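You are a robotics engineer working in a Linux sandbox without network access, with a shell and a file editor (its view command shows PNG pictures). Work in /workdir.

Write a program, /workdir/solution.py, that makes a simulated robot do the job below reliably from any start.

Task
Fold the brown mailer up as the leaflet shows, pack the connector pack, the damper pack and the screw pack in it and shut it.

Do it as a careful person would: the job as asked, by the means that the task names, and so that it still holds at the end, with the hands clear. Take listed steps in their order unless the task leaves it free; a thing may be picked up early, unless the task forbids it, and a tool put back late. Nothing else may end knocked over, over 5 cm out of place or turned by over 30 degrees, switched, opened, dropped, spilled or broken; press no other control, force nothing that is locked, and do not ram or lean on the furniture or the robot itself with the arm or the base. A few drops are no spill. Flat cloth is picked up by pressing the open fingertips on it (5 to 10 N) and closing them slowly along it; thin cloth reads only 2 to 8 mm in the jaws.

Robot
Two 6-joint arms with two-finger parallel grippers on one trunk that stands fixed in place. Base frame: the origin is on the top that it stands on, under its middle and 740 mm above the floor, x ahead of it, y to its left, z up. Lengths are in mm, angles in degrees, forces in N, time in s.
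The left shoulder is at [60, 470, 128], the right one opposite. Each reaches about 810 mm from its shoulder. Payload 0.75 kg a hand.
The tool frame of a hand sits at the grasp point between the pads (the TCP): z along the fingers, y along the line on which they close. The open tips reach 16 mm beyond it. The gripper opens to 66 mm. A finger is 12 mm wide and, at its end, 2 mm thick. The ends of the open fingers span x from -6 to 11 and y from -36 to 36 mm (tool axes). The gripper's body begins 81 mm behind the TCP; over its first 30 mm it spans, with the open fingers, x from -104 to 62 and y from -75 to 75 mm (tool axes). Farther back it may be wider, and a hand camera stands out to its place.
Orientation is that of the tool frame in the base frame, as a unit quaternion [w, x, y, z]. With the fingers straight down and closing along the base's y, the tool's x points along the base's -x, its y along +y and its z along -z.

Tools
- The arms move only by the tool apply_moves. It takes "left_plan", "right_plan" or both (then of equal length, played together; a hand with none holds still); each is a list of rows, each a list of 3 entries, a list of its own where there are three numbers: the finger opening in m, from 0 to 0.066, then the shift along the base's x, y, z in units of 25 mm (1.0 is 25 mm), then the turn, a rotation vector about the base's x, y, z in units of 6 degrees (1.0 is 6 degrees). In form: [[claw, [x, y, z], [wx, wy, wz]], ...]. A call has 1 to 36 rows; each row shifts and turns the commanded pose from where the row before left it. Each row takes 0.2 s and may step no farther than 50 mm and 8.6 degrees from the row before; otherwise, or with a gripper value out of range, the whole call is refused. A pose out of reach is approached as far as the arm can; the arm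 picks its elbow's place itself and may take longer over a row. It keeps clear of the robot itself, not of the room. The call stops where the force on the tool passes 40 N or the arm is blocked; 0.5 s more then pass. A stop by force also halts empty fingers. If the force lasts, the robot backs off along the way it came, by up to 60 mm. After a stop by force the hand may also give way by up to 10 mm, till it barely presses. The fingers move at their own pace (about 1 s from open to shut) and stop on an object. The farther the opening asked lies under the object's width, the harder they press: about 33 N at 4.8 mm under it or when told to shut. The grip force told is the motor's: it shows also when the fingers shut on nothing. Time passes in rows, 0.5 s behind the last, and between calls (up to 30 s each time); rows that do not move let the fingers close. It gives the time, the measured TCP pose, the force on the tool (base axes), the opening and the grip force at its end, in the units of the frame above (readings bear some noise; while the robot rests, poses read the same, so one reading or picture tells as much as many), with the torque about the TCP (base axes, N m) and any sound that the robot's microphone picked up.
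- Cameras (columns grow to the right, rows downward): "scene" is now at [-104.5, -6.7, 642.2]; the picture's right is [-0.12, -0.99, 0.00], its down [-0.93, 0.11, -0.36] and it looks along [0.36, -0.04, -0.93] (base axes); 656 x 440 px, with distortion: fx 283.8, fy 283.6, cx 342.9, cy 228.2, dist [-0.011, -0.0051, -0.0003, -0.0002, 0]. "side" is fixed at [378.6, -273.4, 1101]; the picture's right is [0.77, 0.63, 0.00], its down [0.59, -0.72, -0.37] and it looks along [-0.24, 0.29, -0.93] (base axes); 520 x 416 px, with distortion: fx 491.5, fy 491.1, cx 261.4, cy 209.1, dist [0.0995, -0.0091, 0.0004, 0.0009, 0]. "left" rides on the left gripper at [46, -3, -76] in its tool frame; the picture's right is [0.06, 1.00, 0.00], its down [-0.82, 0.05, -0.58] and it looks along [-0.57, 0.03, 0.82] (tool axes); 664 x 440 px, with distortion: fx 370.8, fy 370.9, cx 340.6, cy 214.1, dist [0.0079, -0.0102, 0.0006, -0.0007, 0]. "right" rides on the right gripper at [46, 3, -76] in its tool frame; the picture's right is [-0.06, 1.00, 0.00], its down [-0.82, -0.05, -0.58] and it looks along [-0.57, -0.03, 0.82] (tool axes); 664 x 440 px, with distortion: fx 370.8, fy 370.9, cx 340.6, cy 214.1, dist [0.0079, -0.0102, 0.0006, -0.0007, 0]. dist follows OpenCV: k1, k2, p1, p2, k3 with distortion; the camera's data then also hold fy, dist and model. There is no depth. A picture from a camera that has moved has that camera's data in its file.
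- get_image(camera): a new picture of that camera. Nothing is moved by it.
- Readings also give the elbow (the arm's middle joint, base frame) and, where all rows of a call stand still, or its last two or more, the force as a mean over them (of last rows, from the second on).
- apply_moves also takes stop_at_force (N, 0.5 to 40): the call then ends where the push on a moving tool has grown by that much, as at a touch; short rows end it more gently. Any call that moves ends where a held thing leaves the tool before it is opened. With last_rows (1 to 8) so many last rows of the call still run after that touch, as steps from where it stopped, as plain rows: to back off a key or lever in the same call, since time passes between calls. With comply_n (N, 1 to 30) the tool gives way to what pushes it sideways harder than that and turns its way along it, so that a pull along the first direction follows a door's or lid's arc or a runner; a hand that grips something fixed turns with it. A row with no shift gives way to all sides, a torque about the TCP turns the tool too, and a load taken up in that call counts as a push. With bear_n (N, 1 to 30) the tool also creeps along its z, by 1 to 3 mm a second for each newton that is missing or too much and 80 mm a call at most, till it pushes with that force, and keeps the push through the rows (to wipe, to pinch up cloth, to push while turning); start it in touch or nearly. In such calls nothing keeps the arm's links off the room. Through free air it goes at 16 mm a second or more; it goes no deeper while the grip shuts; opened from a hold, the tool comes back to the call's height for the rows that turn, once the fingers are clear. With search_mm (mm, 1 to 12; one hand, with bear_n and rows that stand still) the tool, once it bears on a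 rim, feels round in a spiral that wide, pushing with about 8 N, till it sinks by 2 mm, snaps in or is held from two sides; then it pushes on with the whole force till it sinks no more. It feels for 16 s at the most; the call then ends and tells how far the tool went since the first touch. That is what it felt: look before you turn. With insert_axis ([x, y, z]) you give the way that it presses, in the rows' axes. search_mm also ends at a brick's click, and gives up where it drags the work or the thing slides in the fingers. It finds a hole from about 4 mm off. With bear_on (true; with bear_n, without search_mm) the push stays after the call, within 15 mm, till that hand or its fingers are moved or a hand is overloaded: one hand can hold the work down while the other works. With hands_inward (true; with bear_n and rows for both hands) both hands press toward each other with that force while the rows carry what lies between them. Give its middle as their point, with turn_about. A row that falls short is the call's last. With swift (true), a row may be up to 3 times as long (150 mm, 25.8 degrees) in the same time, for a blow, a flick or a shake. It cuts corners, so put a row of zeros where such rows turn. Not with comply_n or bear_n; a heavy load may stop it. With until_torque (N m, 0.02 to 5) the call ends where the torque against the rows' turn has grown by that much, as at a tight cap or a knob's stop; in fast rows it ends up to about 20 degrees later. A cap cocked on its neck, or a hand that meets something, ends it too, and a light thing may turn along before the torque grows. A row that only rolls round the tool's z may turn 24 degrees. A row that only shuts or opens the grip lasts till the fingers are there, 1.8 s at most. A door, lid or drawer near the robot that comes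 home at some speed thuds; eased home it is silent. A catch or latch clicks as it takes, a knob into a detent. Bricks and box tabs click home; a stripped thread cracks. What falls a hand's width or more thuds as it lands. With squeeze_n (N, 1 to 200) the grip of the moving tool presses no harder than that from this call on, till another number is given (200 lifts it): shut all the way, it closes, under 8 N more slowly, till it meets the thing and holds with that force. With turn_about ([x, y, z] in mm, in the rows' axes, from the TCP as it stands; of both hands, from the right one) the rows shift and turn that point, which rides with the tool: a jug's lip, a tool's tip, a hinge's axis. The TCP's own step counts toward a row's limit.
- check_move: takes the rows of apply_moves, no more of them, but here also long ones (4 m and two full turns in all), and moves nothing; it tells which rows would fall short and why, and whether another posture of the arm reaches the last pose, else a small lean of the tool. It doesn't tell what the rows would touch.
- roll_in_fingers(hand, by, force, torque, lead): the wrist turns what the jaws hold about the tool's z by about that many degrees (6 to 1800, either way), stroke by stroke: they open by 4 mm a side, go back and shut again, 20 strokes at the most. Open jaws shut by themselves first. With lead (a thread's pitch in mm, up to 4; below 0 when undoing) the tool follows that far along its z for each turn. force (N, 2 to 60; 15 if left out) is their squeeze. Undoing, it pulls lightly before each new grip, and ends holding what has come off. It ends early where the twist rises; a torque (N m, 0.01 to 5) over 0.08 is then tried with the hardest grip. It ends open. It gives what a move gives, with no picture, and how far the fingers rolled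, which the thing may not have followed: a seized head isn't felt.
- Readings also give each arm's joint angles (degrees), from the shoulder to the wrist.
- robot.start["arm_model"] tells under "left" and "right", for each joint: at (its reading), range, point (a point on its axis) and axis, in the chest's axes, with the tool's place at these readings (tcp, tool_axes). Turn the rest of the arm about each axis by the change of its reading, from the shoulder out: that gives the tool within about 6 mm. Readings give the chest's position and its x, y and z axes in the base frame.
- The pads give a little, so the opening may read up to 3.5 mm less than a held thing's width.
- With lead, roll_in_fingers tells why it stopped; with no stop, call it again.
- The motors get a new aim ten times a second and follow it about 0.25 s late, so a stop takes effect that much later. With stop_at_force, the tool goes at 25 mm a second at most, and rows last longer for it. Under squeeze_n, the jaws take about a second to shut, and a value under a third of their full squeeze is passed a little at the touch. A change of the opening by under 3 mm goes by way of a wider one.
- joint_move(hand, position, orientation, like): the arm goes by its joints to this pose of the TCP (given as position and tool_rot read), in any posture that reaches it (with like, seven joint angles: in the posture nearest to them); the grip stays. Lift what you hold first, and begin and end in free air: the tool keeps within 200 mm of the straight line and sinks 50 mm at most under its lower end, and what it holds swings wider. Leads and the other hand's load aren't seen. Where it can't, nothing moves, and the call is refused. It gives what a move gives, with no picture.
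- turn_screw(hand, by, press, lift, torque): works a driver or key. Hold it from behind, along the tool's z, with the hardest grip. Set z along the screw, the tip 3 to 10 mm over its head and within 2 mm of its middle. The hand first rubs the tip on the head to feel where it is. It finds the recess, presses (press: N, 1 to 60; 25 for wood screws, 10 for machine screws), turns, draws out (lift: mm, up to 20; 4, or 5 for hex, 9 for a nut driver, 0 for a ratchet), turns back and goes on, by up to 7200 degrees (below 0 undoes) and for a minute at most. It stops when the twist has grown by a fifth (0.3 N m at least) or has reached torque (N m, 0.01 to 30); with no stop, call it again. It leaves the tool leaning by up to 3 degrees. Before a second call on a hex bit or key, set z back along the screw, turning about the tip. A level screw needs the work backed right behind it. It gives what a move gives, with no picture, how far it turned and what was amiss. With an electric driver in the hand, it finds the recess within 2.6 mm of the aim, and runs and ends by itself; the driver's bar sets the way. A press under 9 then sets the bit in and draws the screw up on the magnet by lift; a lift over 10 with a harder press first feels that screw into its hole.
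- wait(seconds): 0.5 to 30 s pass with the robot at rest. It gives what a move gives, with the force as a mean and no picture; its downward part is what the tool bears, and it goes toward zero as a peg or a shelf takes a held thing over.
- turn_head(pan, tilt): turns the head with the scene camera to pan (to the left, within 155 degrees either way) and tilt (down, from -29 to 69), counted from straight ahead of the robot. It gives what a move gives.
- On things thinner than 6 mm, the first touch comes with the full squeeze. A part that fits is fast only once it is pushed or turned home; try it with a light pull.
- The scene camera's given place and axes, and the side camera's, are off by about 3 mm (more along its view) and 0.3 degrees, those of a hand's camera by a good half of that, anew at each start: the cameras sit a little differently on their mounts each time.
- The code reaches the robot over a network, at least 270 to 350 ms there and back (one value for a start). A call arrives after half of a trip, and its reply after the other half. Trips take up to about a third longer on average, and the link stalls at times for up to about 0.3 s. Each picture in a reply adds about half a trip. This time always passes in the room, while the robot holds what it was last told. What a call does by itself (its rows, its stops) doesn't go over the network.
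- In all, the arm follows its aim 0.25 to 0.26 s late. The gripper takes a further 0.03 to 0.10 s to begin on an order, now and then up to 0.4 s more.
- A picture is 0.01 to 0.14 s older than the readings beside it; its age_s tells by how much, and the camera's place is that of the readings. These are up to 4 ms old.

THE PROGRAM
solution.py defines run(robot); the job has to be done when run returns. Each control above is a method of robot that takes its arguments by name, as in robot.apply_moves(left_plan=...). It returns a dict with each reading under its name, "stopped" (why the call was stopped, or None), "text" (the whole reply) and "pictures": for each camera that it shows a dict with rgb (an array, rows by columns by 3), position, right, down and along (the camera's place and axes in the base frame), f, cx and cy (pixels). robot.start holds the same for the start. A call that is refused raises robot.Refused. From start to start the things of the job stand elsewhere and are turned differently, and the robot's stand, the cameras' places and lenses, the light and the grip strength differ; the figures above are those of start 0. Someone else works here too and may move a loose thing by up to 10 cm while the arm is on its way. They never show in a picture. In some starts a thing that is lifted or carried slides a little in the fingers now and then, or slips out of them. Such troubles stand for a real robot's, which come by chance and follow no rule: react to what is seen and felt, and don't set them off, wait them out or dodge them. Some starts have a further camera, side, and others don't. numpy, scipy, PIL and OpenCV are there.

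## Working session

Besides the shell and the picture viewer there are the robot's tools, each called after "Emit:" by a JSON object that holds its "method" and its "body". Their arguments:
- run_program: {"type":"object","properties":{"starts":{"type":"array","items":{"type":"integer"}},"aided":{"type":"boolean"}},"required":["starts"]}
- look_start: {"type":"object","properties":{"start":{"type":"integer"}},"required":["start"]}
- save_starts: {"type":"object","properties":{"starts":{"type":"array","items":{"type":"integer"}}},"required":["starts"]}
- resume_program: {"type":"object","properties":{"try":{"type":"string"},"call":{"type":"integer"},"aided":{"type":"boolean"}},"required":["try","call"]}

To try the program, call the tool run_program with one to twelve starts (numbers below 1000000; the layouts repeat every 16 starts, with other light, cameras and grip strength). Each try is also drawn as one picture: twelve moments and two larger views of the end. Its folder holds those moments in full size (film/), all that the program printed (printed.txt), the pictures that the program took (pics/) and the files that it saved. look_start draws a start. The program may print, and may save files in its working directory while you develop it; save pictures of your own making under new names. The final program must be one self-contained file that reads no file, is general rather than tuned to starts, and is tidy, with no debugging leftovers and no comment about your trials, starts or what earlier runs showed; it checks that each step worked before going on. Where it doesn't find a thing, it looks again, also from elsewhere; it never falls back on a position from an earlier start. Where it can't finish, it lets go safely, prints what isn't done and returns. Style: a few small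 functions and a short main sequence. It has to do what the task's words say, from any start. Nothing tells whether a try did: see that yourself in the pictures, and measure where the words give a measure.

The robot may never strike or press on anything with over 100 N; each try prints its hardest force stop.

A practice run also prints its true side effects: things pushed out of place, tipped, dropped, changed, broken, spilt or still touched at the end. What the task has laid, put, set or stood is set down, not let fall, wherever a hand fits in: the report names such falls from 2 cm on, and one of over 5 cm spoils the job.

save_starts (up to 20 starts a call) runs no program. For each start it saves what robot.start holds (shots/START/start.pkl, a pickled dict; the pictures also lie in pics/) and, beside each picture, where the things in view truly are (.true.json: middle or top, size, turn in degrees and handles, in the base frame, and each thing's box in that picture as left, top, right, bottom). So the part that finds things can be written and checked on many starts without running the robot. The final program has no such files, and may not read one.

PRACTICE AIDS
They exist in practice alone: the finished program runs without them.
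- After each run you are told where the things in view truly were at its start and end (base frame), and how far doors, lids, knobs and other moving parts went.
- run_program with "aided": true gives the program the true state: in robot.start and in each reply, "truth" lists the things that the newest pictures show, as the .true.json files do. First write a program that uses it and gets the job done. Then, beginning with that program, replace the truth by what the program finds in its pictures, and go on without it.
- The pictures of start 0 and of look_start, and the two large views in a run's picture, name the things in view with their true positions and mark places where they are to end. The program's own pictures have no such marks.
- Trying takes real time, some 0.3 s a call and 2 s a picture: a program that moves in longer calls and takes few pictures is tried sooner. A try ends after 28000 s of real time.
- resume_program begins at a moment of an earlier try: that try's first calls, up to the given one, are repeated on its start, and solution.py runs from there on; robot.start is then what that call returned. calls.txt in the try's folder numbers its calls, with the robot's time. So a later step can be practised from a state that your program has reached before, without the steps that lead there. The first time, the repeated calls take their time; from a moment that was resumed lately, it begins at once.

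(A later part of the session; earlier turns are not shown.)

Emit:
{"method": "run_program", "body": {"starts": [47,51,53,60,61,62,63,64,65,66,68,70], "aided": true}}

```text
start 47: the program ran to its end; ended at 601 s after 334 calls; force stops 0; side effects: none; picture: runs/067_start47/film.png
truly, at the start (base frame, mm): brown mailer middle [198.0, -43.0, 2.0], turned 118.0 degrees; connector pack middle [207.0, 286.0, 28.0], turned 98.0 degrees; brown mailer inside top [195.0, -45.0, 3.0], turned 118.0 degrees; damper pack middle [285.0, 298.0, 23.0], turned 103.0 degrees; screw pack middle [129.0, 273.0, 22.0], turned 93.0 degrees; parts board middle [204.0, 285.0, 6.0], turned 99.0 degrees; brown mailer left inner wall middle [291.0, -220.0, 2.0], turned to 0.0 degrees (shut 90.0, open 0.0); brown mailer left wall top middle [275.0, -189.0, 2.0], turned to 0.0 degrees (shut 90.0, open 0.0); brown mailer left outer wall middle [259.0, -158.0, 2.0], turned to -0.0 degrees (shut 90.0, open 0.0); brown mailer left back ear middle [176.0, -192.0, 2.0], turned to 0.0 degrees (shut 90.0, open 0.0); brown mailer left front ear middle [334.0, -109.0, 2.0], turned to -0.0 degrees (shut 90.0, open 0.0); brown mailer left lid wing middle [90.0, -225.0, 2.0], turned to 0.0 degrees (shut 90.0, open 0.0); brown mailer right front ear middle [221.0, 105.0, 2.0], turned to -0.0 degrees (shut 90.0, open 0.0)
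truly, at the end (base frame, mm): brown mailer middle [118.0, -15.0, 2.0], turned 89.0 degrees; connector pack middle [112.0, -63.0, 19.0], turned 178.0 degrees; brown mailer inside top [114.0, -15.0, 3.0], turned 89.0 degrees; damper pack middle [114.0, -13.0, 14.0], turned 178.0 degrees; screw pack middle [116.0, 36.0, 13.0], turned 178.0 degrees; parts board middle [204.0, 285.0, 6.0], turned 99.0 degrees; brown mailer left front ear middle [150.0, -111.0, 33.0], turned to 89.5 degrees (shut 90.0, open 0.0); brown mailer left wall top middle [116.0, -111.0, 64.0], turned to 92.4 degrees (shut 90.0, open 0.0); brown mailer right front ear middle [155.0, 79.0, 33.0], turned to 89.5 degrees (shut 90.0, open 0.0); brown mailer right wall top middle [120.0, 80.0, 64.0], turned to 91.9 degrees (shut 90.0, open 0.0); brown mailer left outer wall middle [116.0, -114.0, 33.0], turned to 89.5 degrees (shut 90.0, open 0.0); brown mailer left inner wall middle [116.0, -107.0, 33.0], turned to 86.9 degrees (shut 90.0, open 0.0); brown mailer left lid wing middle [112.0, -103.0, 39.0], turned to 89.0 degrees (shut 90.0, open 0.0); brown mailer right outer wall middle [120.0, 83.0, 33.0], turned to 89.5 degrees (shut 90.0, open 0.0); brown mailer right inner wall middle [120.0, 76.0, 33.0], turned to 87.5 degrees (shut 90.0, open 0.0); brown mailer left back ear middle [82.0, -110.0, 33.0], turned to 89.5 degrees (shut 90.0, open 0.0)
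truly, parts that move: brown mailer left inner wall turns from 90 (shut) to 0 (open) degrees: 0 at the start, 0 to 105.9 on the way, 86.9 at the end; brown mailer left wall top turns from 90 (shut) to 0 (open) degrees: 0 at the start, 0 to 99.2 on the way, 92.4 at the end; brown mailer left outer wall turns from 90 (shut) to 0 (open) degrees: -0 at the start, -0 to 90.4 on the way, 89.5 at the end; brown mailer left back ear turns from 90 (shut) to 0 (open) degrees: 0 at the start, 0 to 161 on the way, 89.5 at the end; brown mailer left front ear turns from 90 (shut) to 0 (open) degrees: -0 at the start, -0.9 to 162.2 on the way, 89.5 at the end; brown mailer left lid wing turns from 90 (shut) to 0 (open) degrees: 0 at the start, -1 to 93.1 on the way, 89 at the end; brown mailer right front ear turns from 90 (shut) to 0 (open) degrees: -0 at the start, -0.8 to 167.6 on the way, 89.5 at the end; brown mailer right inner wall turns from 90 (shut) to 0 (open) degrees: 0 at the start, 0 to 108.5 on the way, 87.5 at the end

start 51: the program ran to its end; ended at 600 s after 320 calls; force stops 0; side effects: none; picture: runs/067_start51/film.png
truly, at the start (base frame, mm): brown mailer middle [179.0, -29.0, 2.0], turned 78.0 degrees; connector pack middle [126.0, 269.0, 28.0], turned 99.0 degrees; brown mailer inside top [175.0, -29.0, 3.0], turned 78.0 degrees; damper pack middle [204.0, 282.0, 23.0], turned 104.0 degrees; screw pack middle [48.0, 256.0, 22.0], turned 94.0 degrees; brown mailer left front ear middle [241.0, -166.0, 2.0], turned to -0.0 degrees (shut 90.0, open 0.0); brown mailer right inner wall middle [220.0, 166.0, 2.0], turned to 0.0 degrees (shut 90.0, open 0.0); parts board middle [123.0, 268.0, 6.0], turned 100.0 degrees; brown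 mailer left inner wall middle [138.0, -224.0, 2.0], turned to 0.0 degrees (shut 90.0, open 0.0); brown mailer left wall top middle [145.0, -191.0, 2.0], turned to 0.0 degrees (shut 90.0, open 0.0); brown mailer right wall top middle [212.0, 132.0, 2.0], turned to 0.0 degrees (shut 90.0, open 0.0); brown mailer left outer wall middle [152.0, -157.0, 2.0], turned to -0.0 degrees (shut 90.0, open 0.0); brown mailer right front ear middle [291.0, 71.0, 2.0], turned to -0.0 degrees (shut 90.0, open 0.0)
truly, at the end (base frame, mm): brown mailer middle [114.0, -14.0, 2.0], turned 90.0 degrees; connector pack middle [107.0, -62.0, 19.0], turned 180.0 degrees; brown mailer inside top [110.0, -14.0, 3.0], turned 90.0 degrees; screw pack middle [112.0, 38.0, 13.0], turned 179.0 degrees; parts board middle [123.0, 269.0, 6.0], turned 100.0 degrees; brown mailer left front ear middle [147.0, -110.0, 33.0], turned to 89.5 degrees (shut 90.0, open 0.0); brown mailer left wall top middle [113.0, -109.0, 64.0], turned to 92.3 degrees (shut 90.0, open 0.0); brown mailer right front ear middle [149.0, 81.0, 33.0], turned to 89.5 degrees (shut 90.0, open 0.0); brown mailer left outer wall middle [113.0, -113.0, 33.0], turned to 89.5 degrees (shut 90.0, open 0.0); brown mailer left inner wall middle [113.0, -106.0, 33.0], turned to 87.0 degrees (shut 90.0, open 0.0); brown mailer right wall top middle [115.0, 81.0, 64.0], turned to 92.2 degrees (shut 90.0, open 0.0); brown mailer left lid wing middle [109.0, -102.0, 39.0], turned to 89.0 degrees (shut 90.0, open 0.0); brown mailer right outer wall middle [115.0, 84.0, 33.0], turned to 89.5 degrees (shut 90.0, open 0.0); brown mailer right inner wall middle [115.0, 77.0, 33.0], turned to 87.1 degrees (shut 90.0, open 0.0); brown mailer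 right lid wing middle [110.0, 73.0, 39.0], turned to 89.0 degrees (shut 90.0, open 0.0); brown mailer left back ear middle [79.0, -109.0, 33.0], turned to 89.5 degrees (shut 90.0, open 0.0)
truly, parts that move: brown mailer left front ear turns from 90 (shut) to 0 (open) degrees: -0 at the start, -1.1 to 162 on the way, 89.5 at the end; brown mailer right inner wall turns from 90 (shut) to 0 (open) degrees: 0 at the start, 0 to 100.4 on the way, 87.1 at the end; brown mailer left inner wall turns from 90 (shut) to 0 (open) degrees: 0 at the start, 0 to 109.5 on the way, 87 at the end; brown mailer left wall top turns from 90 (shut) to 0 (open) degrees: 0 at the start, 0 to 99 on the way, 92.3 at the end; brown mailer right wall top turns from 90 (shut) to 0 (open) degrees: 0 at the start, 0 to 99.2 on the way, 92.2 at the end; brown mailer left outer wall turns from 90 (shut) to 0 (open) degrees: -0 at the start, -0 to 90.4 on the way, 89.5 at the end; brown mailer right front ear turns from 90 (shut) to 0 (open) degrees: -0 at the start, -0.8 to 163.3 on the way, 89.5 at the end; brown mailer right outer wall turns from 90 (shut) to 0 (open) degrees: -0 at the start, -0.5 to 90.4 on the way, 89.5 at the end

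start 53: the program ran to its end; ended at 590 s after 319 calls; force stops 0; side effects: none; picture: runs/067_start53/film.png
truly, at the start (base frame, mm): brown mailer middle [152.0, -108.0, 2.0], turned 70.0 degrees; connector pack middle [135.0, 282.0, 28.0], turned 85.0 degrees; brown mailer inside top [149.0, -107.0, 3.0], turned 70.0 degrees; damper pack middle [214.0, 277.0, 23.0], turned 90.0 degrees; screw pack middle [56.0, 288.0, 22.0], turned 80.0 degrees; brown mailer right front ear middle [278.0, -25.0, 2.0], turned to -0.0 degrees (shut 90.0, open 0.0); brown mailer right wall top middle [209.0, 47.0, 2.0], turned to 0.0 degrees (shut 90.0, open 0.0); brown mailer right outer wall middle [197.0, 14.0, 2.0], turned to -0.0 degrees (shut 90.0, open 0.0); brown mailer right inner wall middle [221.0, 79.0, 2.0], turned to 0.0 degrees (shut 90.0, open 0.0); brown mailer front wall middle [237.0, -139.0, 2.0], turned to 0.0 degrees (shut 90.0, open 0.0); brown mailer right back ear middle [110.0, 36.0, 2.0], turned to 0.0 degrees (shut 90.0, open 0.0); brown mailer back wall middle [67.0, -77.0, 2.0], turned to -0.0 degrees (shut 90.0, open 0.0); brown mailer left front ear middle [194.0, -253.0, 2.0], turned to -0.0 degrees (shut 90.0, open 0.0); brown mailer right lid wing middle [21.0, 58.0, 2.0], turned to 0.0 degrees (shut 90.0, open 0.0); brown mailer left outer wall middle [107.0, -230.0, 2.0], turned to -0.0 degrees (shut 90.0, open 0.0); brown mailer lid middle [-16.0, -46.0, 2.0], turned to -0.0 degrees (shut 90.0, open 0.0)
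truly, at the end (base frame, mm): brown mailer middle [114.0, -12.0, 2.0], turned 90.0 degrees; connector pack middle [109.0, -59.0, 19.0], turned -178.0 degrees; brown mailer inside top [110.0, -12.0, 3.0], turned 90.0 degrees; damper pack middle [105.0, -13.0, 14.0], turned 179.0 degrees; screw pack middle [110.0, 40.0, 13.0], turned 179.0 degrees; parts board middle [132.0, 282.0, 6.0], turned 86.0 degrees; brown mailer left front ear middle [149.0, -107.0, 33.0], turned to 89.5 degrees (shut 90.0, open 0.0); brown mailer left wall top middle [114.0, -107.0, 64.0], turned to 92.0 degrees (shut 90.0, open 0.0); brown mailer right front ear middle [148.0, 83.0, 33.0], turned to 89.5 degrees (shut 90.0, open 0.0); brown mailer left outer wall middle [114.0, -111.0, 33.0], turned to 89.6 degrees (shut 90.0, open 0.0); brown mailer right wall top middle [114.0, 83.0, 64.0], turned to 91.9 degrees (shut 90.0, open 0.0); brown mailer left inner wall middle [114.0, -104.0, 33.0], turned to 87.3 degrees (shut 90.0, open 0.0); brown mailer left lid wing middle [111.0, -100.0, 39.0], turned to 89.0 degrees (shut 90.0, open 0.0); brown mailer right outer wall middle [114.0, 86.0, 33.0], turned to 89.5 degrees (shut 90.0, open 0.0); brown mailer right inner wall middle [114.0, 79.0, 33.0], turned to 87.5 degrees (shut 90.0, open 0.0); brown mailer right lid wing middle [111.0, 75.0, 39.0], turned to 89.0 degrees (shut 90.0, open 0.0)
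truly, parts that move: brown mailer right front ear turns from 90 (shut) to 0 (open) degrees: -0 at the start, -1 to 163.6 on the way, 89.5 at the end; brown mailer right wall top turns from 90 (shut) to 0 (open) degrees: 0 at the start, 0 to 99.2 on the way, 91.9 at the end; brown mailer right outer wall turns from 90 (shut) to 0 (open) degrees: -0 at the start, -0.8 to 90.4 on the way, 89.5 at the end; brown mailer right inner wall turns from 90 (shut) to 0 (open) degrees: 0 at the start, 0 to 107.4 on the way, 87.5 at the end; brown mailer front wall turns from 90 (shut) to 0 (open) degrees: 0 at the start, 0 to 98.8 on the way, 86.5 at the end; brown mailer right back ear turns from 90 (shut) to 0 (open) degrees: 0 at the start, -2.1 to 131.2 on the way, 89.5 at the end; brown mailer back wall turns from 90 (shut) to 0 (open) degrees: -0 at the start, -0.1 to 135.5 on the way, 89.1 at the end; brown mailer left front ear turns from 90 (shut) to 0 (open) degrees: -0 at the start, -1.4 to 162.8 on the way, 89.5 at the end

start 60: the program ran to its end; ended at 592 s after 324 calls; force stops 0; side effects: none; picture: runs/067_start60/film.png
truly, at the start (base frame, mm): brown mailer middle [174.0, -61.0, 2.0], turned 67.0 degrees; connector pack middle [119.0, 284.0, 28.0], turned 121.0 degrees; brown mailer inside top [170.0, -60.0, 3.0], turned 67.0 degrees; damper pack middle [186.0, 326.0, 23.0], turned 126.0 degrees; screw pack middle [53.0, 242.0, 22.0], turned 116.0 degrees; brown mailer left front ear middle [207.0, -208.0, 2.0], turned to -0.0 degrees (shut 90.0, open 0.0); parts board middle [117.0, 282.0, 6.0], turned 122.0 degrees; brown mailer right inner wall middle [253.0, 122.0, 2.0], turned to 0.0 degrees (shut 90.0, open 0.0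); brown mailer left inner wall middle [94.0, -244.0, 2.0], turned to 0.0 degrees (shut 90.0, open 0.0); brown mailer left wall top middle [108.0, -213.0, 2.0], turned to 0.0 degrees (shut 90.0, open 0.0); brown mailer right wall top middle [239.0, 90.0, 2.0], turned to 0.0 degrees (shut 90.0, open 0.0); brown mailer front wall middle [256.0, -97.0, 2.0], turned to 0.0 degrees (shut 90.0, open 0.0); brown mailer left outer wall middle [122.0, -181.0, 2.0], turned to -0.0 degrees (shut 90.0, open 0.0)
truly, at the end (base frame, mm): brown mailer middle [116.0, -16.0, 2.0], turned 89.0 degrees; connector pack middle [111.0, -65.0, 19.0], turned 180.0 degrees; brown mailer inside top [112.0, -16.0, 3.0], turned 89.0 degrees; damper pack middle [108.0, -21.0, 14.0], turned 177.0 degrees; screw pack middle [111.0, 32.0, 13.0], turned 178.0 degrees; parts board middle [117.0, 282.0, 6.0], turned 122.0 degrees; brown mailer left front ear middle [149.0, -112.0, 33.0], turned to 89.5 degrees (shut 90.0, open 0.0); brown mailer left wall top middle [115.0, -112.0, 64.0], turned to 92.9 degrees (shut 90.0, open 0.0); brown mailer right front ear middle [152.0, 78.0, 33.0], turned to 89.5 degrees (shut 90.0, open 0.0); brown mailer left outer wall middle [115.0, -115.0, 33.0], turned to 89.6 degrees (shut 90.0, open 0.0); brown mailer right wall top middle [117.0, 79.0, 64.0], turned to 91.5 degrees (shut 90.0, open 0.0); brown mailer left inner wall middle [115.0, -108.0, 33.0], turned to 86.4 degrees (shut 90.0, open 0.0); brown mailer left lid wing middle [111.0, -104.0, 39.0], turned to 89.0 degrees (shut 90.0, open 0.0); brown mailer right outer wall middle [117.0, 82.0, 33.0], turned to 89.5 degrees (shut 90.0, open 0.0); brown mailer right inner wall middle [117.0, 75.0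, 33.0], turned to 87.9 degrees (shut 90.0, open 0.0); brown mailer right lid wing middle [113.0, 71.0, 39.0], turned to 89.0 degrees (shut 90.0, open 0.0)
truly, parts that move: brown mailer left front ear turns from 90 (shut) to 0 (open) degrees: -0 at the start, -1.3 to 162.1 on the way, 89.5 at the end; brown mailer right inner wall turns from 90 (shut) to 0 (open) degrees: 0 at the start, 0 to 104.6 on the way, 87.9 at the end; brown mailer left inner wall turns from 90 (shut) to 0 (open) degrees: 0 at the start, 0 to 107.6 on the way, 86.4 at the end; brown mailer left wall top turns from 90 (shut) to 0 (open) degrees: 0 at the start, 0 to 99.1 on the way, 92.9 at the end; brown mailer right wall top turns from 90 (shut) to 0 (open) degrees: 0 at the start, 0 to 98.9 on the way, 91.5 at the end; brown mailer front wall turns from 90 (shut) to 0 (open) degrees: 0 at the start, 0 to 97.5 on the way, 87 at the end; brown mailer left outer wall turns from 90 (shut) to 0 (open) degrees: -0 at the start, -0.1 to 90.4 on the way, 89.6 at the end; brown mailer right outer wall turns from 90 (shut) to 0 (open) degrees: -0 at the start, -0.7 to 90.5 on the way, 89.5 at the end

start 61: the program ran to its end; ended at 334 s after 187 calls; force stops 0; side effects: none; picture: runs/067_start61/film.png
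truly, at the start (base frame, mm): brown mailer middle [181.0, -66.0, 2.0], turned 109.0 degrees; connector pack middle [148.0, 281.0, 28.0], turned 108.0 degrees; brown mailer inside top [178.0, -67.0, 3.0], turned 109.0 degrees; damper pack middle [223.0, 308.0, 23.0], turned 113.0 degrees; screw pack middle [74.0, 255.0, 22.0], turned 103.0 degrees; brown mailer left inner wall middle [246.0, -254.0, 2.0], turned to 0.0 degrees (shut 90.0, open 0.0); brown mailer left wall top middle [235.0, -222.0, 2.0], turned to 0.0 degrees (shut 90.0, open 0.0); parts board middle [145.0, 280.0, 6.0], turned 109.0 degrees; brown mailer left outer wall middle [224.0, -189.0, 2.0], turned to -0.0 degrees (shut 90.0, open 0.0); brown mailer left front ear middle [305.0, -151.0, 2.0], turned to -0.0 degrees (shut 90.0, open 0.0); brown mailer left back ear middle [137.0, -209.0, 2.0], turned to 0.0 degrees (shut 90.0, open 0.0)
truly, at the end (base frame, mm): brown mailer middle [238.0, -119.0, 2.0], turned 64.0 degrees; connector pack middle [148.0, 281.0, 28.0], turned 108.0 degrees; brown mailer inside top [234.0, -117.0, 3.0], turned 64.0 degrees; damper pack middle [223.0, 308.0, 23.0], turned 113.0 degrees; screw pack middle [74.0, 255.0, 22.0], turned 103.0 degrees; brown mailer left front ear middle [250.0, -259.0, 29.0], turned to -1.2 degrees (shut 90.0, open 0.0); brown mailer front wall middle [302.0, -150.0, 30.0], turned to 67.2 degrees (shut 90.0, open 0.0); brown mailer left outer wall middle [182.0, -236.0, 2.0], turned to 0.3 degrees (shut 90.0, open 0.0); brown mailer left wall top middle [167.0, -268.0, 2.0], turned to -0.0 degrees (shut 90.0, open 0.0); parts board middle [145.0, 280.0, 6.0], turned 109.0 degrees; brown mailer left inner wall middle [152.0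, -298.0, 2.0], turned to -0.0 degrees (shut 90.0, open 0.0); brown mailer right front ear middle [321.0, -53.0, 40.0], turned to 90.4 degrees (shut 90.0, open 0.0); brown mailer left back ear middle [114.0, -194.0, 24.0], turned to -1.0 degrees (shut 90.0, open 0.0); brown mailer right inner wall middle [324.0, 61.0, 2.0], turned to -0.0 degrees (shut 90.0, open 0.0); brown mailer back wall middle [166.0, -85.0, 26.0], turned to 49.6 degrees (shut 90.0, open 0.0); brown mailer right lid wing middle [153.0, 44.0, 84.0], turned to 0.3 degrees (shut 90.0, open 0.0)
truly, parts that move: brown mailer left inner wall turns from 90 (shut) to 0 (open) degrees: 0 at the start, 0 to 0 on the way, -0 at the end; brown mailer left wall top turns from 90 (shut) to 0 (open) degrees: 0 at the start, 0 to 0 on the way, -0 at the end; brown mailer left outer wall turns from 90 (shut) to 0 (open) degrees: -0 at the start, -0.1 to 2.3 on the way, 0.3 at the end; brown mailer left front ear turns from 90 (shut) to 0 (open) degrees: -0 at the start, -1.4 to -0 on the way, -1.2 at the end; brown mailer left back ear turns from 90 (shut) to 0 (open) degrees: 0 at the start, -2.9 to 1.5 on the way, -1 at the end; brown mailer right front ear turns from 90 (shut) to 0 (open) degrees: -0 at the start, -1.1 to 162.5 on the way, 90.4 at the end; brown mailer right inner wall turns from 90 (shut) to 0 (open) degrees: 0 at the start, 0 to 0 on the way, -0 at the end; brown mailer front wall turns from 90 (shut) to 0 (open) degrees: 0 at the start, 0 to 98.2 on the way, 67.2 at the end
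fold_side: the crease has not stayed bent
fold_side: the crease has not stayed bent
fold_side: the crease has not stayed bent

start 62: the program ran to its end; ended at 570 s after 324 calls; force stops 0; side effects: none; picture: runs/067_start62/film.png
truly, at the start (base frame, mm): brown mailer middle [169.0, -53.0, 2.0], turned 109.0 degrees; connector pack middle [124.0, 289.0, 28.0], turned 119.0 degrees; brown mailer inside top [165.0, -54.0, 3.0], turned 109.0 degrees; damper pack middle [192.0, 328.0, 23.0], turned 124.0 degrees; screw pack middle [55.0, 249.0, 22.0], turned 114.0 degrees; parts board middle [121.0, 287.0, 6.0], turned 120.0 degrees; brown mailer left inner wall middle [235.0, -241.0, 2.0], turned to 0.0 degrees (shut 90.0, open 0.0); brown mailer left wall top middle [223.0, -209.0, 2.0], turned to 0.0 degrees (shut 90.0, open 0.0); brown mailer right front ear middle [212.0, 91.0, 2.0], turned to -0.0 degrees (shut 90.0, open 0.0); brown mailer left outer wall middle [212.0, -176.0, 2.0], turned to -0.0 degrees (shut 90.0, open 0.0); brown mailer left front ear middle [293.0, -138.0, 2.0], turned to -0.0 degrees (shut 90.0, open 0.0); brown mailer right inner wall middle [102.0, 135.0, 2.0], turned to 0.0 degrees (shut 90.0, open 0.0); brown mailer right wall top middle [114.0, 102.0, 2.0], turned to 0.0 degrees (shut 90.0, open 0.0); brown mailer left back ear middle [125.0, -197.0, 2.0], turned to 0.0 degrees (shut 90.0, open 0.0); brown mailer right outer wall middle [125.0, 69.0, 2.0], turned to -0.0 degrees (shut 90.0, open 0.0)
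truly, at the end (base frame, mm): brown mailer middle [113.0, -14.0, 2.0], turned 89.0 degrees; connector pack middle [109.0, -61.0, 19.0], turned 178.0 degrees; brown mailer inside top [109.0, -14.0, 3.0], turned 89.0 degrees; screw pack middle [111.0, 37.0, 13.0], turned 177.0 degrees; parts board middle [121.0, 287.0, 6.0], turned 120.0 degrees; brown mailer left front ear middle [146.0, -110.0, 33.0], turned to 89.5 degrees (shut 90.0, open 0.0); brown mailer left wall top middle [111.0, -109.0, 64.0], turned to 92.4 degrees (shut 90.0, open 0.0); brown mailer right front ear middle [149.0, 81.0, 33.0], turned to 89.5 degrees (shut 90.0, open 0.0); brown mailer left outer wall middle [111.0, -112.0, 33.0], turned to 89.5 degrees (shut 90.0, open 0.0); brown mailer right wall top middle [115.0, 81.0, 64.0], turned to 91.7 degrees (shut 90.0, open 0.0); brown mailer left inner wall middle [111.0, -105.0, 33.0], turned to 87.0 degrees (shut 90.0, open 0.0); brown mailer left lid wing middle [107.0, -101.0, 39.0], turned to 89.0 degrees (shut 90.0, open 0.0); brown mailer right outer wall middle [115.0, 85.0, 33.0], turned to 89.5 degrees (shut 90.0, open 0.0); brown mailer right inner wall middle [115.0, 78.0, 33.0], turned to 87.6 degrees (shut 90.0, open 0.0); brown mailer right lid wing middle [110.0, 74.0, 39.0], turned to 89.0 degrees (shut 90.0, open 0.0); brown mailer left back ear middle [77.0, -108.0, 33.0], turned to 89.5 degrees (shut 90.0, open 0.0)
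truly, parts that move: brown mailer left inner wall turns from 90 (shut) to 0 (open) degrees: 0 at the start, 0 to 108.2 on the way, 87 at the end; brown mailer left wall top turns from 90 (shut) to 0 (open) degrees: 0 at the start, 0 to 99 on the way, 92.4 at the end; brown mailer right front ear turns from 90 (shut) to 0 (open) degrees: -0 at the start, -1.1 to 164.6 on the way, 89.5 at the end; brown mailer left outer wall turns from 90 (shut) to 0 (open) degrees: -0 at the start, -0 to 90.4 on the way, 89.5 at the end; brown mailer left front ear turns from 90 (shut) to 0 (open) degrees: -0 at the start, -1.2 to 162.3 on the way, 89.5 at the end; brown mailer right inner wall turns from 90 (shut) to 0 (open) degrees: 0 at the start, 0 to 110.3 on the way, 87.6 at the end; brown mailer right wall top turns from 90 (shut) to 0 (open) degrees: 0 at the start, 0 to 99.1 on the way, 91.7 at the end; brown mailer left back ear turns from 90 (shut) to 0 (open) degrees: 0 at the start, -2.8 to 157.4 on the way, 89.5 at the end

start 63: the program ran to its end; ended at 596 s after 328 calls; force stops 0; side effects: none; picture: runs/067_start63/film.png
truly, at the start (base frame, mm): brown mailer middle [198.0, -43.0, 2.0], turned 118.0 degrees; connector pack middle [207.0, 286.0, 28.0], turned 98.0 degrees; brown mailer inside top [195.0, -45.0, 3.0], turned 118.0 degrees; damper pack middle [285.0, 298.0, 23.0], turned 103.0 degrees; screw pack middle [129.0, 273.0, 22.0], turned 93.0 degrees; parts board middle [204.0, 285.0, 6.0], turned 99.0 degrees; brown mailer left inner wall middle [291.0, -220.0, 2.0], turned to 0.0 degrees (shut 90.0, open 0.0); brown mailer right front ear middle [221.0, 105.0, 2.0], turned to -0.0 degrees (shut 90.0, open 0.0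); brown mailer left wall top middle [275.0, -189.0, 2.0], turned to 0.0 degrees (shut 90.0, open 0.0); brown mailer right inner wall middle [106.0, 133.0, 2.0], turned to 0.0 degrees (shut 90.0, open 0.0); brown mailer left outer wall middle [259.0, -158.0, 2.0], turned to -0.0 degrees (shut 90.0, open 0.0); brown mailer right wall top middle [122.0, 103.0, 2.0], turned to 0.0 degrees (shut 90.0, open 0.0); brown mailer left back ear middle [176.0, -192.0, 2.0], turned to 0.0 degrees (shut 90.0, open 0.0); brown mailer right outer wall middle [138.0, 72.0, 2.0], turned to -0.0 degrees (shut 90.0, open 0.0); brown mailer left front ear middle [334.0, -109.0, 2.0], turned to -0.0 degrees (shut 90.0, open 0.0); brown mailer front wall middle [278.0, -1.0, 2.0], turned to 0.0 degrees (shut 90.0, open 0.0)
truly, at the end (base frame, mm): brown mailer middle [115.0, -15.0, 2.0], turned 90.0 degrees; connector pack middle [111.0, -63.0, 19.0], turned -178.0 degrees; brown mailer inside top [111.0, -15.0, 3.0], turned 90.0 degrees; damper pack middle [108.0, -19.0, 14.0], turned 177.0 degrees; screw pack middle [111.0, 36.0, 13.0], turned 179.0 degrees; parts board middle [204.0, 285.0, 6.0], turned 99.0 degrees; brown mailer left front ear middle [149.0, -111.0, 33.0], turned to 89.5 degrees (shut 90.0, open 0.0); brown mailer left wall top middle [115.0, -110.0, 64.0], turned to 92.1 degrees (shut 90.0, open 0.0); brown mailer right front ear middle [150.0, 80.0, 33.0], turned to 89.5 degrees (shut 90.0, open 0.0); brown mailer right wall top middle [116.0, 80.0, 64.0], turned to 92.4 degrees (shut 90.0, open 0.0); brown mailer left outer wall middle [115.0, -114.0, 33.0], turned to 89.6 degrees (shut 90.0, open 0.0); brown mailer left inner wall middle [115.0, -107.0, 33.0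], turned to 87.2 degrees (shut 90.0, open 0.0); brown mailer left lid wing middle [112.0, -103.0, 39.0], turned to 89.0 degrees (shut 90.0, open 0.0); brown mailer right outer wall middle [116.0, 83.0, 33.0], turned to 89.6 degrees (shut 90.0, open 0.0); brown mailer right inner wall middle [116.0, 76.0, 33.0], turned to 87.0 degrees (shut 90.0, open 0.0); brown mailer right lid wing middle [113.0, 72.0, 39.0], turned to 89.0 degrees (shut 90.0, open 0.0)
truly, parts that move: brown mailer left inner wall turns from 90 (shut) to 0 (open) degrees: 0 at the start, 0 to 108.7 on the way, 87.2 at the end; brown mailer right front ear turns from 90 (shut) to 0 (open) degrees: -0 at the start, -0.8 to 171.5 on the way, 89.5 at the end; brown mailer left wall top turns from 90 (shut) to 0 (open) degrees: 0 at the start, 0 to 99 on the way, 92.1 at the end; brown mailer right inner wall turns from 90 (shut) to 0 (open) degrees: 0 at the start, 0 to 100.7 on the way, 87 at the end; brown mailer left outer wall turns from 90 (shut) to 0 (open) degrees: -0 at the start, -0.1 to 90.4 on the way, 89.6 at the end; brown mailer right wall top turns from 90 (shut) to 0 (open) degrees: 0 at the start, 0 to 98.8 on the way, 92.4 at the end; brown mailer left back ear turns from 90 (shut) to 0 (open) degrees: 0 at the start, 0 to 159.8 on the way, 89.5 at the end; brown mailer right outer wall turns from 90 (shut) to 0 (open) degrees: -0 at the start, -0.5 to 90.4 on the way, 89.6 at the end

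start 64: the program ran to its end; ended at 730 s after 406 calls; force stops 0; side effects: none; picture: runs/067_start64/film.png
truly, at the start (base frame, mm): brown mailer middle [172.0, -87.0, 2.0], turned 66.0 degrees; connector pack middle [107.0, 291.0, 28.0], turned 103.0 degrees; brown mailer inside top [169.0, -85.0, 3.0], turned 66.0 degrees; damper pack middle [183.0, 309.0, 23.0], turned 108.0 degrees; screw pack middle [30.0, 272.0, 22.0], turned 98.0 degrees; parts board middle [104.0, 290.0, 6.0], turned 104.0 degrees; brown mailer left front ear middle [204.0, -234.0, 2.0], turned to -0.0 degrees (shut 90.0, open 0.0); brown mailer right inner wall middle [254.0, 95.0, 2.0], turned to 0.0 degrees (shut 90.0, open 0.0); brown mailer right wall top middle [240.0, 64.0, 2.0], turned to 0.0 degrees (shut 90.0, open 0.0); brown mailer left inner wall middle [91.0, -268.0, 2.0], turned to 0.0 degrees (shut 90.0, open 0.0); brown mailer right outer wall middle [226.0, 32.0, 2.0], turned to -0.0 degrees (shut 90.0, open 0.0); brown mailer left wall top middle [105.0, -237.0, 2.0], turned to 0.0 degrees (shut 90.0, open 0.0); brown mailer right back ear middle [141.0, 60.0, 2.0], turned to 0.0 degrees (shut 90.0, open 0.0); brown mailer front wall middle [255.0, -124.0, 2.0], turned to 0.0 degrees (shut 90.0, open 0.0); brown mailer left outer wall middle [119.0, -205.0, 2.0], turned to -0.0 degrees (shut 90.0, open 0.0); brown mailer right front ear middle [303.0, -13.0, 2.0], turned to -0.0 degrees (shut 90.0, open 0.0)
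truly, at the end (base frame, mm): brown mailer middle [112.0, -12.0, 2.0], turned 91.0 degrees; connector pack middle [104.0, -58.0, 19.0], turned -177.0 degrees; brown mailer inside top [108.0, -12.0, 3.0], turned 91.0 degrees; damper pack middle [107.0, -11.0, 14.0], turned -178.0 degrees; screw pack middle [108.0, 39.0, 13.0], turned -180.0 degrees; parts board middle [104.0, 290.0, 6.0], turned 104.0 degrees; brown mailer left front ear middle [147.0, -107.0, 33.0], turned to 89.5 degrees (shut 90.0, open 0.0); brown mailer left wall top middle [113.0, -107.0, 64.0], turned to 92.5 degrees (shut 90.0, open 0.0); brown mailer right front ear middle [145.0, 84.0, 33.0], turned to 89.5 degrees (shut 90.0, open 0.0); brown mailer right wall top middle [110.0, 83.0, 65.0], turned to 90.6 degrees (shut 90.0, open 0.0); brown mailer left outer wall middle [113.0, -111.0, 33.0], turned to 89.6 degrees (shut 90.0, open 0.0); brown mailer left inner wall middle [113.0, -103.0, 33.0], turned to 86.8 degrees (shut 90.0, open 0.0); brown mailer left lid wing middle [110.0, -100.0, 39.0], turned to 89.0 degrees (shut 90.0, open 0.0); brown mailer right outer wall middle [110.0, 86.0, 33.0], turned to 89.5 degrees (shut 90.0, open 0.0); brown mailer right inner wall middle [110.0, 79.0, 33.0], turned to 88.7 degrees (shut 90.0, open 0.0); brown mailer right lid wing middle [108.0, 75.0, 39.0], turned to 89.0 degrees (shut 90.0, open 0.0)
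truly, parts that move: brown mailer left front ear turns from 90 (shut) to 0 (open) degrees: -0 at the start, -0.6 to 163.1 on the way, 89.5 at the end; brown mailer right inner wall turns from 90 (shut) to 0 (open) degrees: 0 at the start, 0 to 110.9 on the way, 88.7 at the end; brown mailer right wall top turns from 90 (shut) to 0 (open) degrees: 0 at the start, 0 to 99.3 on the way, 90.6 at the end; brown mailer left inner wall turns from 90 (shut) to 0 (open) degrees: 0 at the start, 0 to 102.3 on the way, 86.8 at the end; brown mailer right outer wall turns from 90 (shut) to 0 (open) degrees: -0 at the start, -0.4 to 90.5 on the way, 89.5 at the end; brown mailer left wall top turns from 90 (shut) to 0 (open) degrees: 0 at the start, 0 to 99.1 on the way, 92.5 at the end; brown mailer right back ear turns from 90 (shut) to 0 (open) degrees: 0 at the start, -3 to 127.2 on the way, 89.5 at the end; brown mailer front wall turns from 90 (shut) to 0 (open) degrees: 0 at the start, 0 to 97 on the way, 86.8 at the end
fold_side: the tabs did not click home
pack: the fingers missed the pack

start 65: the program ran to its end; ended at 422 s after 230 calls; force stops 0; side effects: none; picture: runs/067_start65/film.png
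truly, at the start (base frame, mm): brown mailer middle [180.0, -43.0, 2.0], turned 66.0 degrees; connector pack middle [141.0, 334.0, 28.0], turned 86.0 degrees; brown mailer inside top [177.0, -41.0, 3.0], turned 66.0 degrees; damper pack middle [220.0, 330.0, 23.0], turned 91.0 degrees; screw pack middle [62.0, 338.0, 22.0], turned 81.0 degrees; parts board middle [138.0, 334.0, 6.0], turned 87.0 degrees; brown mailer right inner wall middle [262.0, 139.0, 2.0], turned to 0.0 degrees (shut 90.0, open 0.0); brown mailer left front ear middle [212.0, -190.0, 2.0], turned to -0.0 degrees (shut 90.0, open 0.0); brown mailer right wall top middle [248.0, 107.0, 2.0], turned to 0.0 degrees (shut 90.0, open 0.0)
truly, at the end (base frame, mm): brown mailer middle [246.0, -67.0, 2.0], turned 116.0 degrees; connector pack middle [141.0, 334.0, 28.0], turned 86.0 degrees; brown mailer inside top [242.0, -68.0, 3.0], turned 116.0 degrees; damper pack middle [220.0, 330.0, 23.0], turned 91.0 degrees; screw pack middle [62.0, 338.0, 22.0], turned 81.0 degrees; brown mailer left lid wing middle [226.0, -199.0, 121.0], turned to 0.7 degrees (shut 90.0, open 0.0); brown mailer left back ear middle [245.0, -202.0, 32.0], turned to -1.0 degrees (shut 90.0, open 0.0); brown mailer left inner wall middle [333.0, -245.0, 2.0], turned to -0.0 degrees (shut 90.0, open 0.0); brown mailer left wall top middle [318.0, -215.0, 2.0], turned to -0.0 degrees (shut 90.0, open 0.0); brown mailer left front ear middle [318.0, -136.0, 33.0], turned to 90.7 degrees (shut 90.0, open 0.0); brown mailer left outer wall middle [303.0, -183.0, 2.0], turned to 0.4 degrees (shut 90.0, open 0.0); brown mailer tuck flap middle [158.0, -109.0, 203.0], turned to 0.1 degrees (shut 90.0, open 0.0); brown mailer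 lid middle [178.0, -100.0, 120.0], turned to -13.3 degrees (shut 90.0, open 0.0); parts board middle [138.0, 334.0, 6.0], turned 87.0 degrees; brown mailer back wall middle [192.0, -93.0, 33.0], turned to 88.5 degrees (shut 90.0, open 0.0); brown mailer front wall middle [300.0, -40.0, 33.0], turned to 87.5 degrees (shut 90.0, open 0.0)
truly, parts that move: brown mailer right inner wall turns from 90 (shut) to 0 (open) degrees: 0 at the start, 0 to 110.8 on the way, 86.7 at the end; brown mailer left front ear turns from 90 (shut) to 0 (open) degrees: -0 at the start, -1.4 to 164.8 on the way, 90.7 at the end; brown mailer right wall top turns from 90 (shut) to 0 (open) degrees: 0 at the start, 0 to 99.1 on the way, 92.7 at the end; brown mailer front wall turns from 90 (shut) to 0 (open) degrees: 0 at the start, 0 to 98 on the way, 87.5 at the end; brown mailer left wall top turns from 90 (shut) to 0 (open) degrees: 0 at the start, 0 to 0 on the way, -0 at the end; brown mailer left outer wall turns from 90 (shut) to 0 (open) degrees: -0 at the start, -0 to 1.4 on the way, 0.4 at the end; brown mailer right outer wall turns from 90 (shut) to 0 (open) degrees: -0 at the start, -0.8 to 90.5 on the way, 89.6 at the end; brown mailer left inner wall turns from 90 (shut) to 0 (open) degrees: 0 at the start, 0 to 0 on the way, -0 at the end
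fold_side: the crease has not stayed bent
fold_side: the crease has not stayed bent
fold_side: the crease has not stayed bent

start 66: the program ran to its end; ended at 586 s after 320 calls; force stops 0; side effects: none; picture: runs/067_start66/film.png
truly, at the start (base frame, mm): brown mailer middle [168.0, -78.0, 2.0], turned 118.0 degrees; connector pack middle [116.0, 256.0, 28.0], turned 106.0 degrees; brown mailer inside top [164.0, -80.0, 3.0], turned 118.0 degrees; damper pack middle [191.0, 279.0, 23.0], turned 111.0 degrees; screw pack middle [40.0, 232.0, 22.0], turned 101.0 degrees; brown mailer front wall middle [247.0, -36.0, 2.0], turned to 0.0 degrees (shut 90.0, open 0.0); brown mailer right front ear middle [189.0, 71.0, 2.0], turned to -0.0 degrees (shut 90.0, open 0.0); brown mailer left front ear middle [304.0, -143.0, 2.0], turned to -0.0 degrees (shut 90.0, open 0.0); brown mailer right outer wall middle [107.0, 36.0, 2.0], turned to -0.0 degrees (shut 90.0, open 0.0); brown mailer right wall top middle [90.0, 67.0, 2.0], turned to 0.0 degrees (shut 90.0, open 0.0); brown mailer left outer wall middle [229.0, -193.0, 2.0], turned to -0.0 degrees (shut 90.0, open 0.0); brown mailer right inner wall middle [74.0, 97.0, 2.0], turned to 0.0 degrees (shut 90.0, open 0.0); brown mailer left wall top middle [245.0, -224.0, 2.0], turned to 0.0 degrees (shut 90.0, open 0.0); brown mailer back wall middle [88.0, -121.0, 2.0], turned to -0.0 degrees (shut 90.0, open 0.0); brown mailer right back ear middle [32.0, -13.0, 2.0], turned to 0.0 degrees (shut 90.0, open 0.0); brown mailer left inner wall middle [262.0, -254.0, 2.0], turned to 0.0 degrees (shut 90.0, open 0.0)
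truly, at the end (base frame, mm): brown mailer middle [116.0, -15.0, 2.0], turned 90.0 degrees; connector pack middle [112.0, -62.0, 19.0], turned -180.0 degrees; brown mailer inside top [112.0, -15.0, 3.0], turned 90.0 degrees; damper pack middle [110.0, -16.0, 14.0], turned 180.0 degrees; screw pack middle [111.0, 36.0, 13.0], turned 178.0 degrees; parts board middle [113.0, 255.0, 6.0], turned 107.0 degrees; brown mailer left front ear middle [149.0, -111.0, 33.0], turned to 89.5 degrees (shut 90.0, open 0.0); brown mailer left wall top middle [115.0, -111.0, 64.0], turned to 92.1 degrees (shut 90.0, open 0.0); brown mailer right front ear middle [150.0, 80.0, 33.0], turned to 89.5 degrees (shut 90.0, open 0.0); brown mailer left outer wall middle [115.0, -114.0, 33.0], turned to 89.5 degrees (shut 90.0, open 0.0); brown mailer right wall top middle [116.0, 80.0, 64.0], turned to 92.8 degrees (shut 90.0, open 0.0); brown mailer left inner wall middle [115.0, -107.0, 33.0], turned to 87.2 degrees (shut 90.0, open 0.0); brown mailer left lid wing middle [112.0, -103.0, 39.0], turned to 89.0 degrees (shut 90.0, open 0.0); brown mailer right outer wall middle [116.0, 83.0, 33.0], turned to 89.6 degrees (shut 90.0, open 0.0); brown mailer right inner wall middle [116.0, 76.0, 33.0], turned to 86.5 degrees (shut 90.0, open 0.0); brown mailer right lid wing middle [113.0, 72.0, 39.0], turned to 89.0 degrees (shut 90.0, open 0.0)
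truly, parts that move: brown mailer front wall turns from 90 (shut) to 0 (open) degrees: 0 at the start, 0 to 99.6 on the way, 87.1 at the end; brown mailer right front ear turns from 90 (shut) to 0 (open) degrees: -0 at the start, -1 to 162.5 on the way, 89.5 at the end; brown mailer left front ear turns from 90 (shut) to 0 (open) degrees: -0 at the start, -1.3 to 161.9 on the way, 89.5 at the end; brown mailer right outer wall turns from 90 (shut) to 0 (open) degrees: -0 at the start, -0.7 to 90.4 on the way, 89.6 at the end; brown mailer right wall top turns from 90 (shut) to 0 (open) degrees: 0 at the start, 0 to 99.4 on the way, 92.8 at the end; brown mailer left outer wall turns from 90 (shut) to 0 (open) degrees: -0 at the start, -0 to 90.4 on the way, 89.5 at the end; brown mailer right inner wall turns from 90 (shut) to 0 (open) degrees: 0 at the start, 0 to 109.9 on the way, 86.5 at the end; brown mailer left wall top turns from 90 (shut) to 0 (open) degrees: 0 at the start, 0 to 98.9 on the way, 92.1 at the end

start 68: the program ran to its end; ended at 568 s after 322 calls; force stops 0; side effects: none; picture: runs/067_start68/film.png
truly, at the start (base frame, mm): brown mailer middle [181.0, -98.0, 2.0], turned 110.0 degrees; connector pack middle [136.0, 288.0, 28.0], turned 95.0 degrees; brown mailer inside top [178.0, -99.0, 3.0], turned 110.0 degrees; damper pack middle [215.0, 297.0, 23.0], turned 100.0 degrees; screw pack middle [58.0, 279.0, 22.0], turned 90.0 degrees; brown mailer left inner wall middle [249.0, -285.0, 2.0], turned to 0.0 degrees (shut 90.0, open 0.0); parts board middle [133.0, 288.0, 6.0], turned 96.0 degrees; brown mailer left wall top middle [238.0, -253.0, 2.0], turned to 0.0 degrees (shut 90.0, open 0.0);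 brown mailer left outer wall middle [226.0, -220.0, 2.0], turned to -0.0 degrees (shut 90.0, open 0.0); brown mailer left front ear middle [307.0, -181.0, 2.0], turned to -0.0 degrees (shut 90.0, open 0.0); brown mailer left back ear middle [139.0, -242.0, 2.0], turned to 0.0 degrees (shut 90.0, open 0.0); brown mailer right front ear middle [224.0, 46.0, 2.0], turned to -0.0 degrees (shut 90.0, open 0.0); brown mailer right inner wall middle [113.0, 89.0, 2.0], turned to 0.0 degrees (shut 90.0, open 0.0)
truly, at the end (base frame, mm): brown mailer middle [112.0, -15.0, 2.0], turned 89.0 degrees; connector pack middle [109.0, -62.0, 19.0], turned -180.0 degrees; brown mailer inside top [108.0, -15.0, 3.0], turned 89.0 degrees; damper pack middle [109.0, -14.0, 14.0], turned -179.0 degrees; screw pack middle [111.0, 37.0, 13.0], turned 178.0 degrees; parts board middle [133.0, 288.0, 6.0], turned 96.0 degrees; brown mailer left front ear middle [146.0, -111.0, 34.0], turned to 89.5 degrees (shut 90.0, open 0.0); brown mailer left wall top middle [111.0, -110.0, 64.0], turned to 93.1 degrees (shut 90.0, open 0.0); brown mailer right front ear middle [149.0, 80.0, 34.0], turned to 89.5 degrees (shut 90.0, open 0.0); brown mailer right wall top middle [114.0, 80.0, 64.0], turned to 92.1 degrees (shut 90.0, open 0.0); brown mailer left outer wall middle [111.0, -113.0, 33.0], turned to 89.6 degrees (shut 90.0, open 0.0); brown mailer left inner wall middle [111.0, -106.0, 33.0], turned to 86.2 degrees (shut 90.0, open 0.0); brown mailer left lid wing middle [108.0, -102.0, 39.0], turned to 89.0 degrees (shut 90.0, open 0.0); brown mailer right outer wall middle [114.0, 84.0, 33.0], turned to 89.5 degrees (shut 90.0, open 0.0); brown mailer right inner wall middle [114.0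, 76.0, 33.0], turned to 87.3 degrees (shut 90.0, open 0.0); brown mailer right lid wing middle [111.0, 73.0, 39.0], turned to 89.0 degrees (shut 90.0, open 0.0)
truly, parts that move: brown mailer left inner wall turns from 90 (shut) to 0 (open) degrees: 0 at the start, 0 to 100.4 on the way, 86.2 at the end; brown mailer left wall top turns from 90 (shut) to 0 (open) degrees: 0 at the start, 0 to 99 on the way, 93.1 at the end; brown mailer left outer wall turns from 90 (shut) to 0 (open) degrees: -0 at the start, -0 to 90.4 on the way, 89.6 at the end; brown mailer left front ear turns from 90 (shut) to 0 (open) degrees: -0 at the start, -0.2 to 163.1 on the way, 89.5 at the end; brown mailer left back ear turns from 90 (shut) to 0 (open) degrees: 0 at the start, -0.9 to 161.6 on the way, 89.5 at the end; brown mailer right front ear turns from 90 (shut) to 0 (open) degrees: -0 at the start, -0.2 to 165.5 on the way, 89.5 at the end; brown mailer right inner wall turns from 90 (shut) to 0 (open) degrees: 0 at the start, 0 to 109.4 on the way, 87.3 at the end; brown mailer front wall turns from 90 (shut) to 0 (open) degrees: 0 at the start, 0 to 96.7 on the way, 85.9 at the end

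start 70: the program ran to its end; ended at 603 s after 327 calls; force stops 0; side effects: none; picture: runs/067_start70/film.png
truly, at the start (base frame, mm): brown mailer middle [165.0, -93.0, 2.0], turned 75.0 degrees; connector pack middle [130.0, 284.0, 28.0], turned 84.0 degrees; brown mailer inside top [161.0, -92.0, 3.0], turned 75.0 degrees; damper pack middle [209.0, 277.0, 23.0], turned 89.0 degrees; screw pack middle [52.0, 291.0, 22.0], turned 79.0 degrees; brown mailer right front ear middle [283.0, 0.0, 2.0], turned to -0.0 degrees (shut 90.0, open 0.0); brown mailer right outer wall middle [200.0, 32.0, 2.0], turned to -0.0 degrees (shut 90.0, open 0.0); brown mailer right wall top middle [209.0, 66.0, 2.0], turned to 0.0 degrees (shut 90.0, open 0.0); brown mailer right inner wall middle [218.0, 99.0, 2.0], turned to 0.0 degrees (shut 90.0, open 0.0); brown mailer front wall middle [252.0, -117.0, 2.0], turned to 0.0 degrees (shut 90.0, open 0.0); brown mailer right back ear middle [111.0, 47.0, 2.0], turned to 0.0 degrees (shut 90.0, open 0.0); brown mailer back wall middle [78.0, -69.0, 2.0], turned to -0.0 degrees (shut 90.0, open 0.0); brown mailer left front ear middle [219.0, -234.0, 2.0], turned to -0.0 degrees (shut 90.0, open 0.0); brown mailer right lid wing middle [21.0, 61.0, 2.0], turned to 0.0 degrees (shut 90.0, open 0.0); brown mailer left outer wall middle [130.0, -219.0, 2.0], turned to -0.0 degrees (shut 90.0, open 0.0); brown mailer lid middle [-8.0, -45.0, 2.0], turned to -0.0 degrees (shut 90.0, open 0.0)
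truly, at the end (base frame, mm): brown mailer middle [113.0, -16.0, 2.0], turned 89.0 degrees; connector pack middle [105.0, -63.0, 19.0], turned 179.0 degrees; brown mailer inside top [109.0, -16.0, 3.0], turned 89.0 degrees; damper pack middle [105.0, -18.0, 14.0], turned 175.0 degrees; screw pack middle [111.0, 33.0, 13.0], turned 178.0 degrees; parts board middle [127.0, 284.0, 6.0], turned 85.0 degrees; brown mailer left front ear middle [146.0, -112.0, 33.0], turned to 89.5 degrees (shut 90.0, open 0.0); brown mailer left wall top middle [111.0, -111.0, 64.0], turned to 92.5 degrees (shut 90.0, open 0.0); brown mailer right front ear middle [150.0, 79.0, 33.0], turned to 89.5 degrees (shut 90.0, open 0.0); brown mailer left outer wall middle [111.0, -114.0, 33.0], turned to 89.5 degrees (shut 90.0, open 0.0); brown mailer right wall top middle [115.0, 79.0, 64.0], turned to 92.9 degrees (shut 90.0, open 0.0); brown mailer left inner wall middle [111.0, -107.0, 33.0], turned to 86.8 degrees (shut 90.0, open 0.0); brown mailer left lid wing middle [107.0, -103.0, 39.0], turned to 89.0 degrees (shut 90.0, open 0.0); brown mailer right outer wall middle [115.0, 83.0, 33.0], turned to 89.5 degrees (shut 90.0, open 0.0); brown mailer right inner wall middle [115.0, 76.0, 33.0], turned to 86.4 degrees (shut 90.0, open 0.0); brown mailer right lid wing middle [110.0, 72.0, 39.0], turned to 89.0 degrees (shut 90.0, open 0.0)
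truly, parts that move: brown mailer right front ear turns from 90 (shut) to 0 (open) degrees: -0 at the start, -0.4 to 167.7 on the way, 89.5 at the end; brown mailer right outer wall turns from 90 (shut) to 0 (open) degrees: -0 at the start, -0.3 to 90.5 on the way, 89.5 at the end; brown mailer right wall top turns from 90 (shut) to 0 (open) degrees: 0 at the start, 0 to 99 on the way, 92.9 at the end; brown mailer right inner wall turns from 90 (shut) to 0 (open) degrees: 0 at the start, 0 to 109.1 on the way, 86.4 at the end; brown mailer front wall turns from 90 (shut) to 0 (open) degrees: 0 at the start, 0 to 97.3 on the way, 86.3 at the end; brown mailer right back ear turns from 90 (shut) to 0 (open) degrees: 0 at the start, -2.1 to 128.8 on the way, 89.5 at the end; brown mailer back wall turns from 90 (shut) to 0 (open) degrees: -0 at the start, -0.2 to 135.7 on the way, 87.9 at the end; brown mailer left front ear turns from 90 (shut) to 0 (open) degrees: -0 at the start, -0.6 to 162.8 on the way, 89.5 at the end
```

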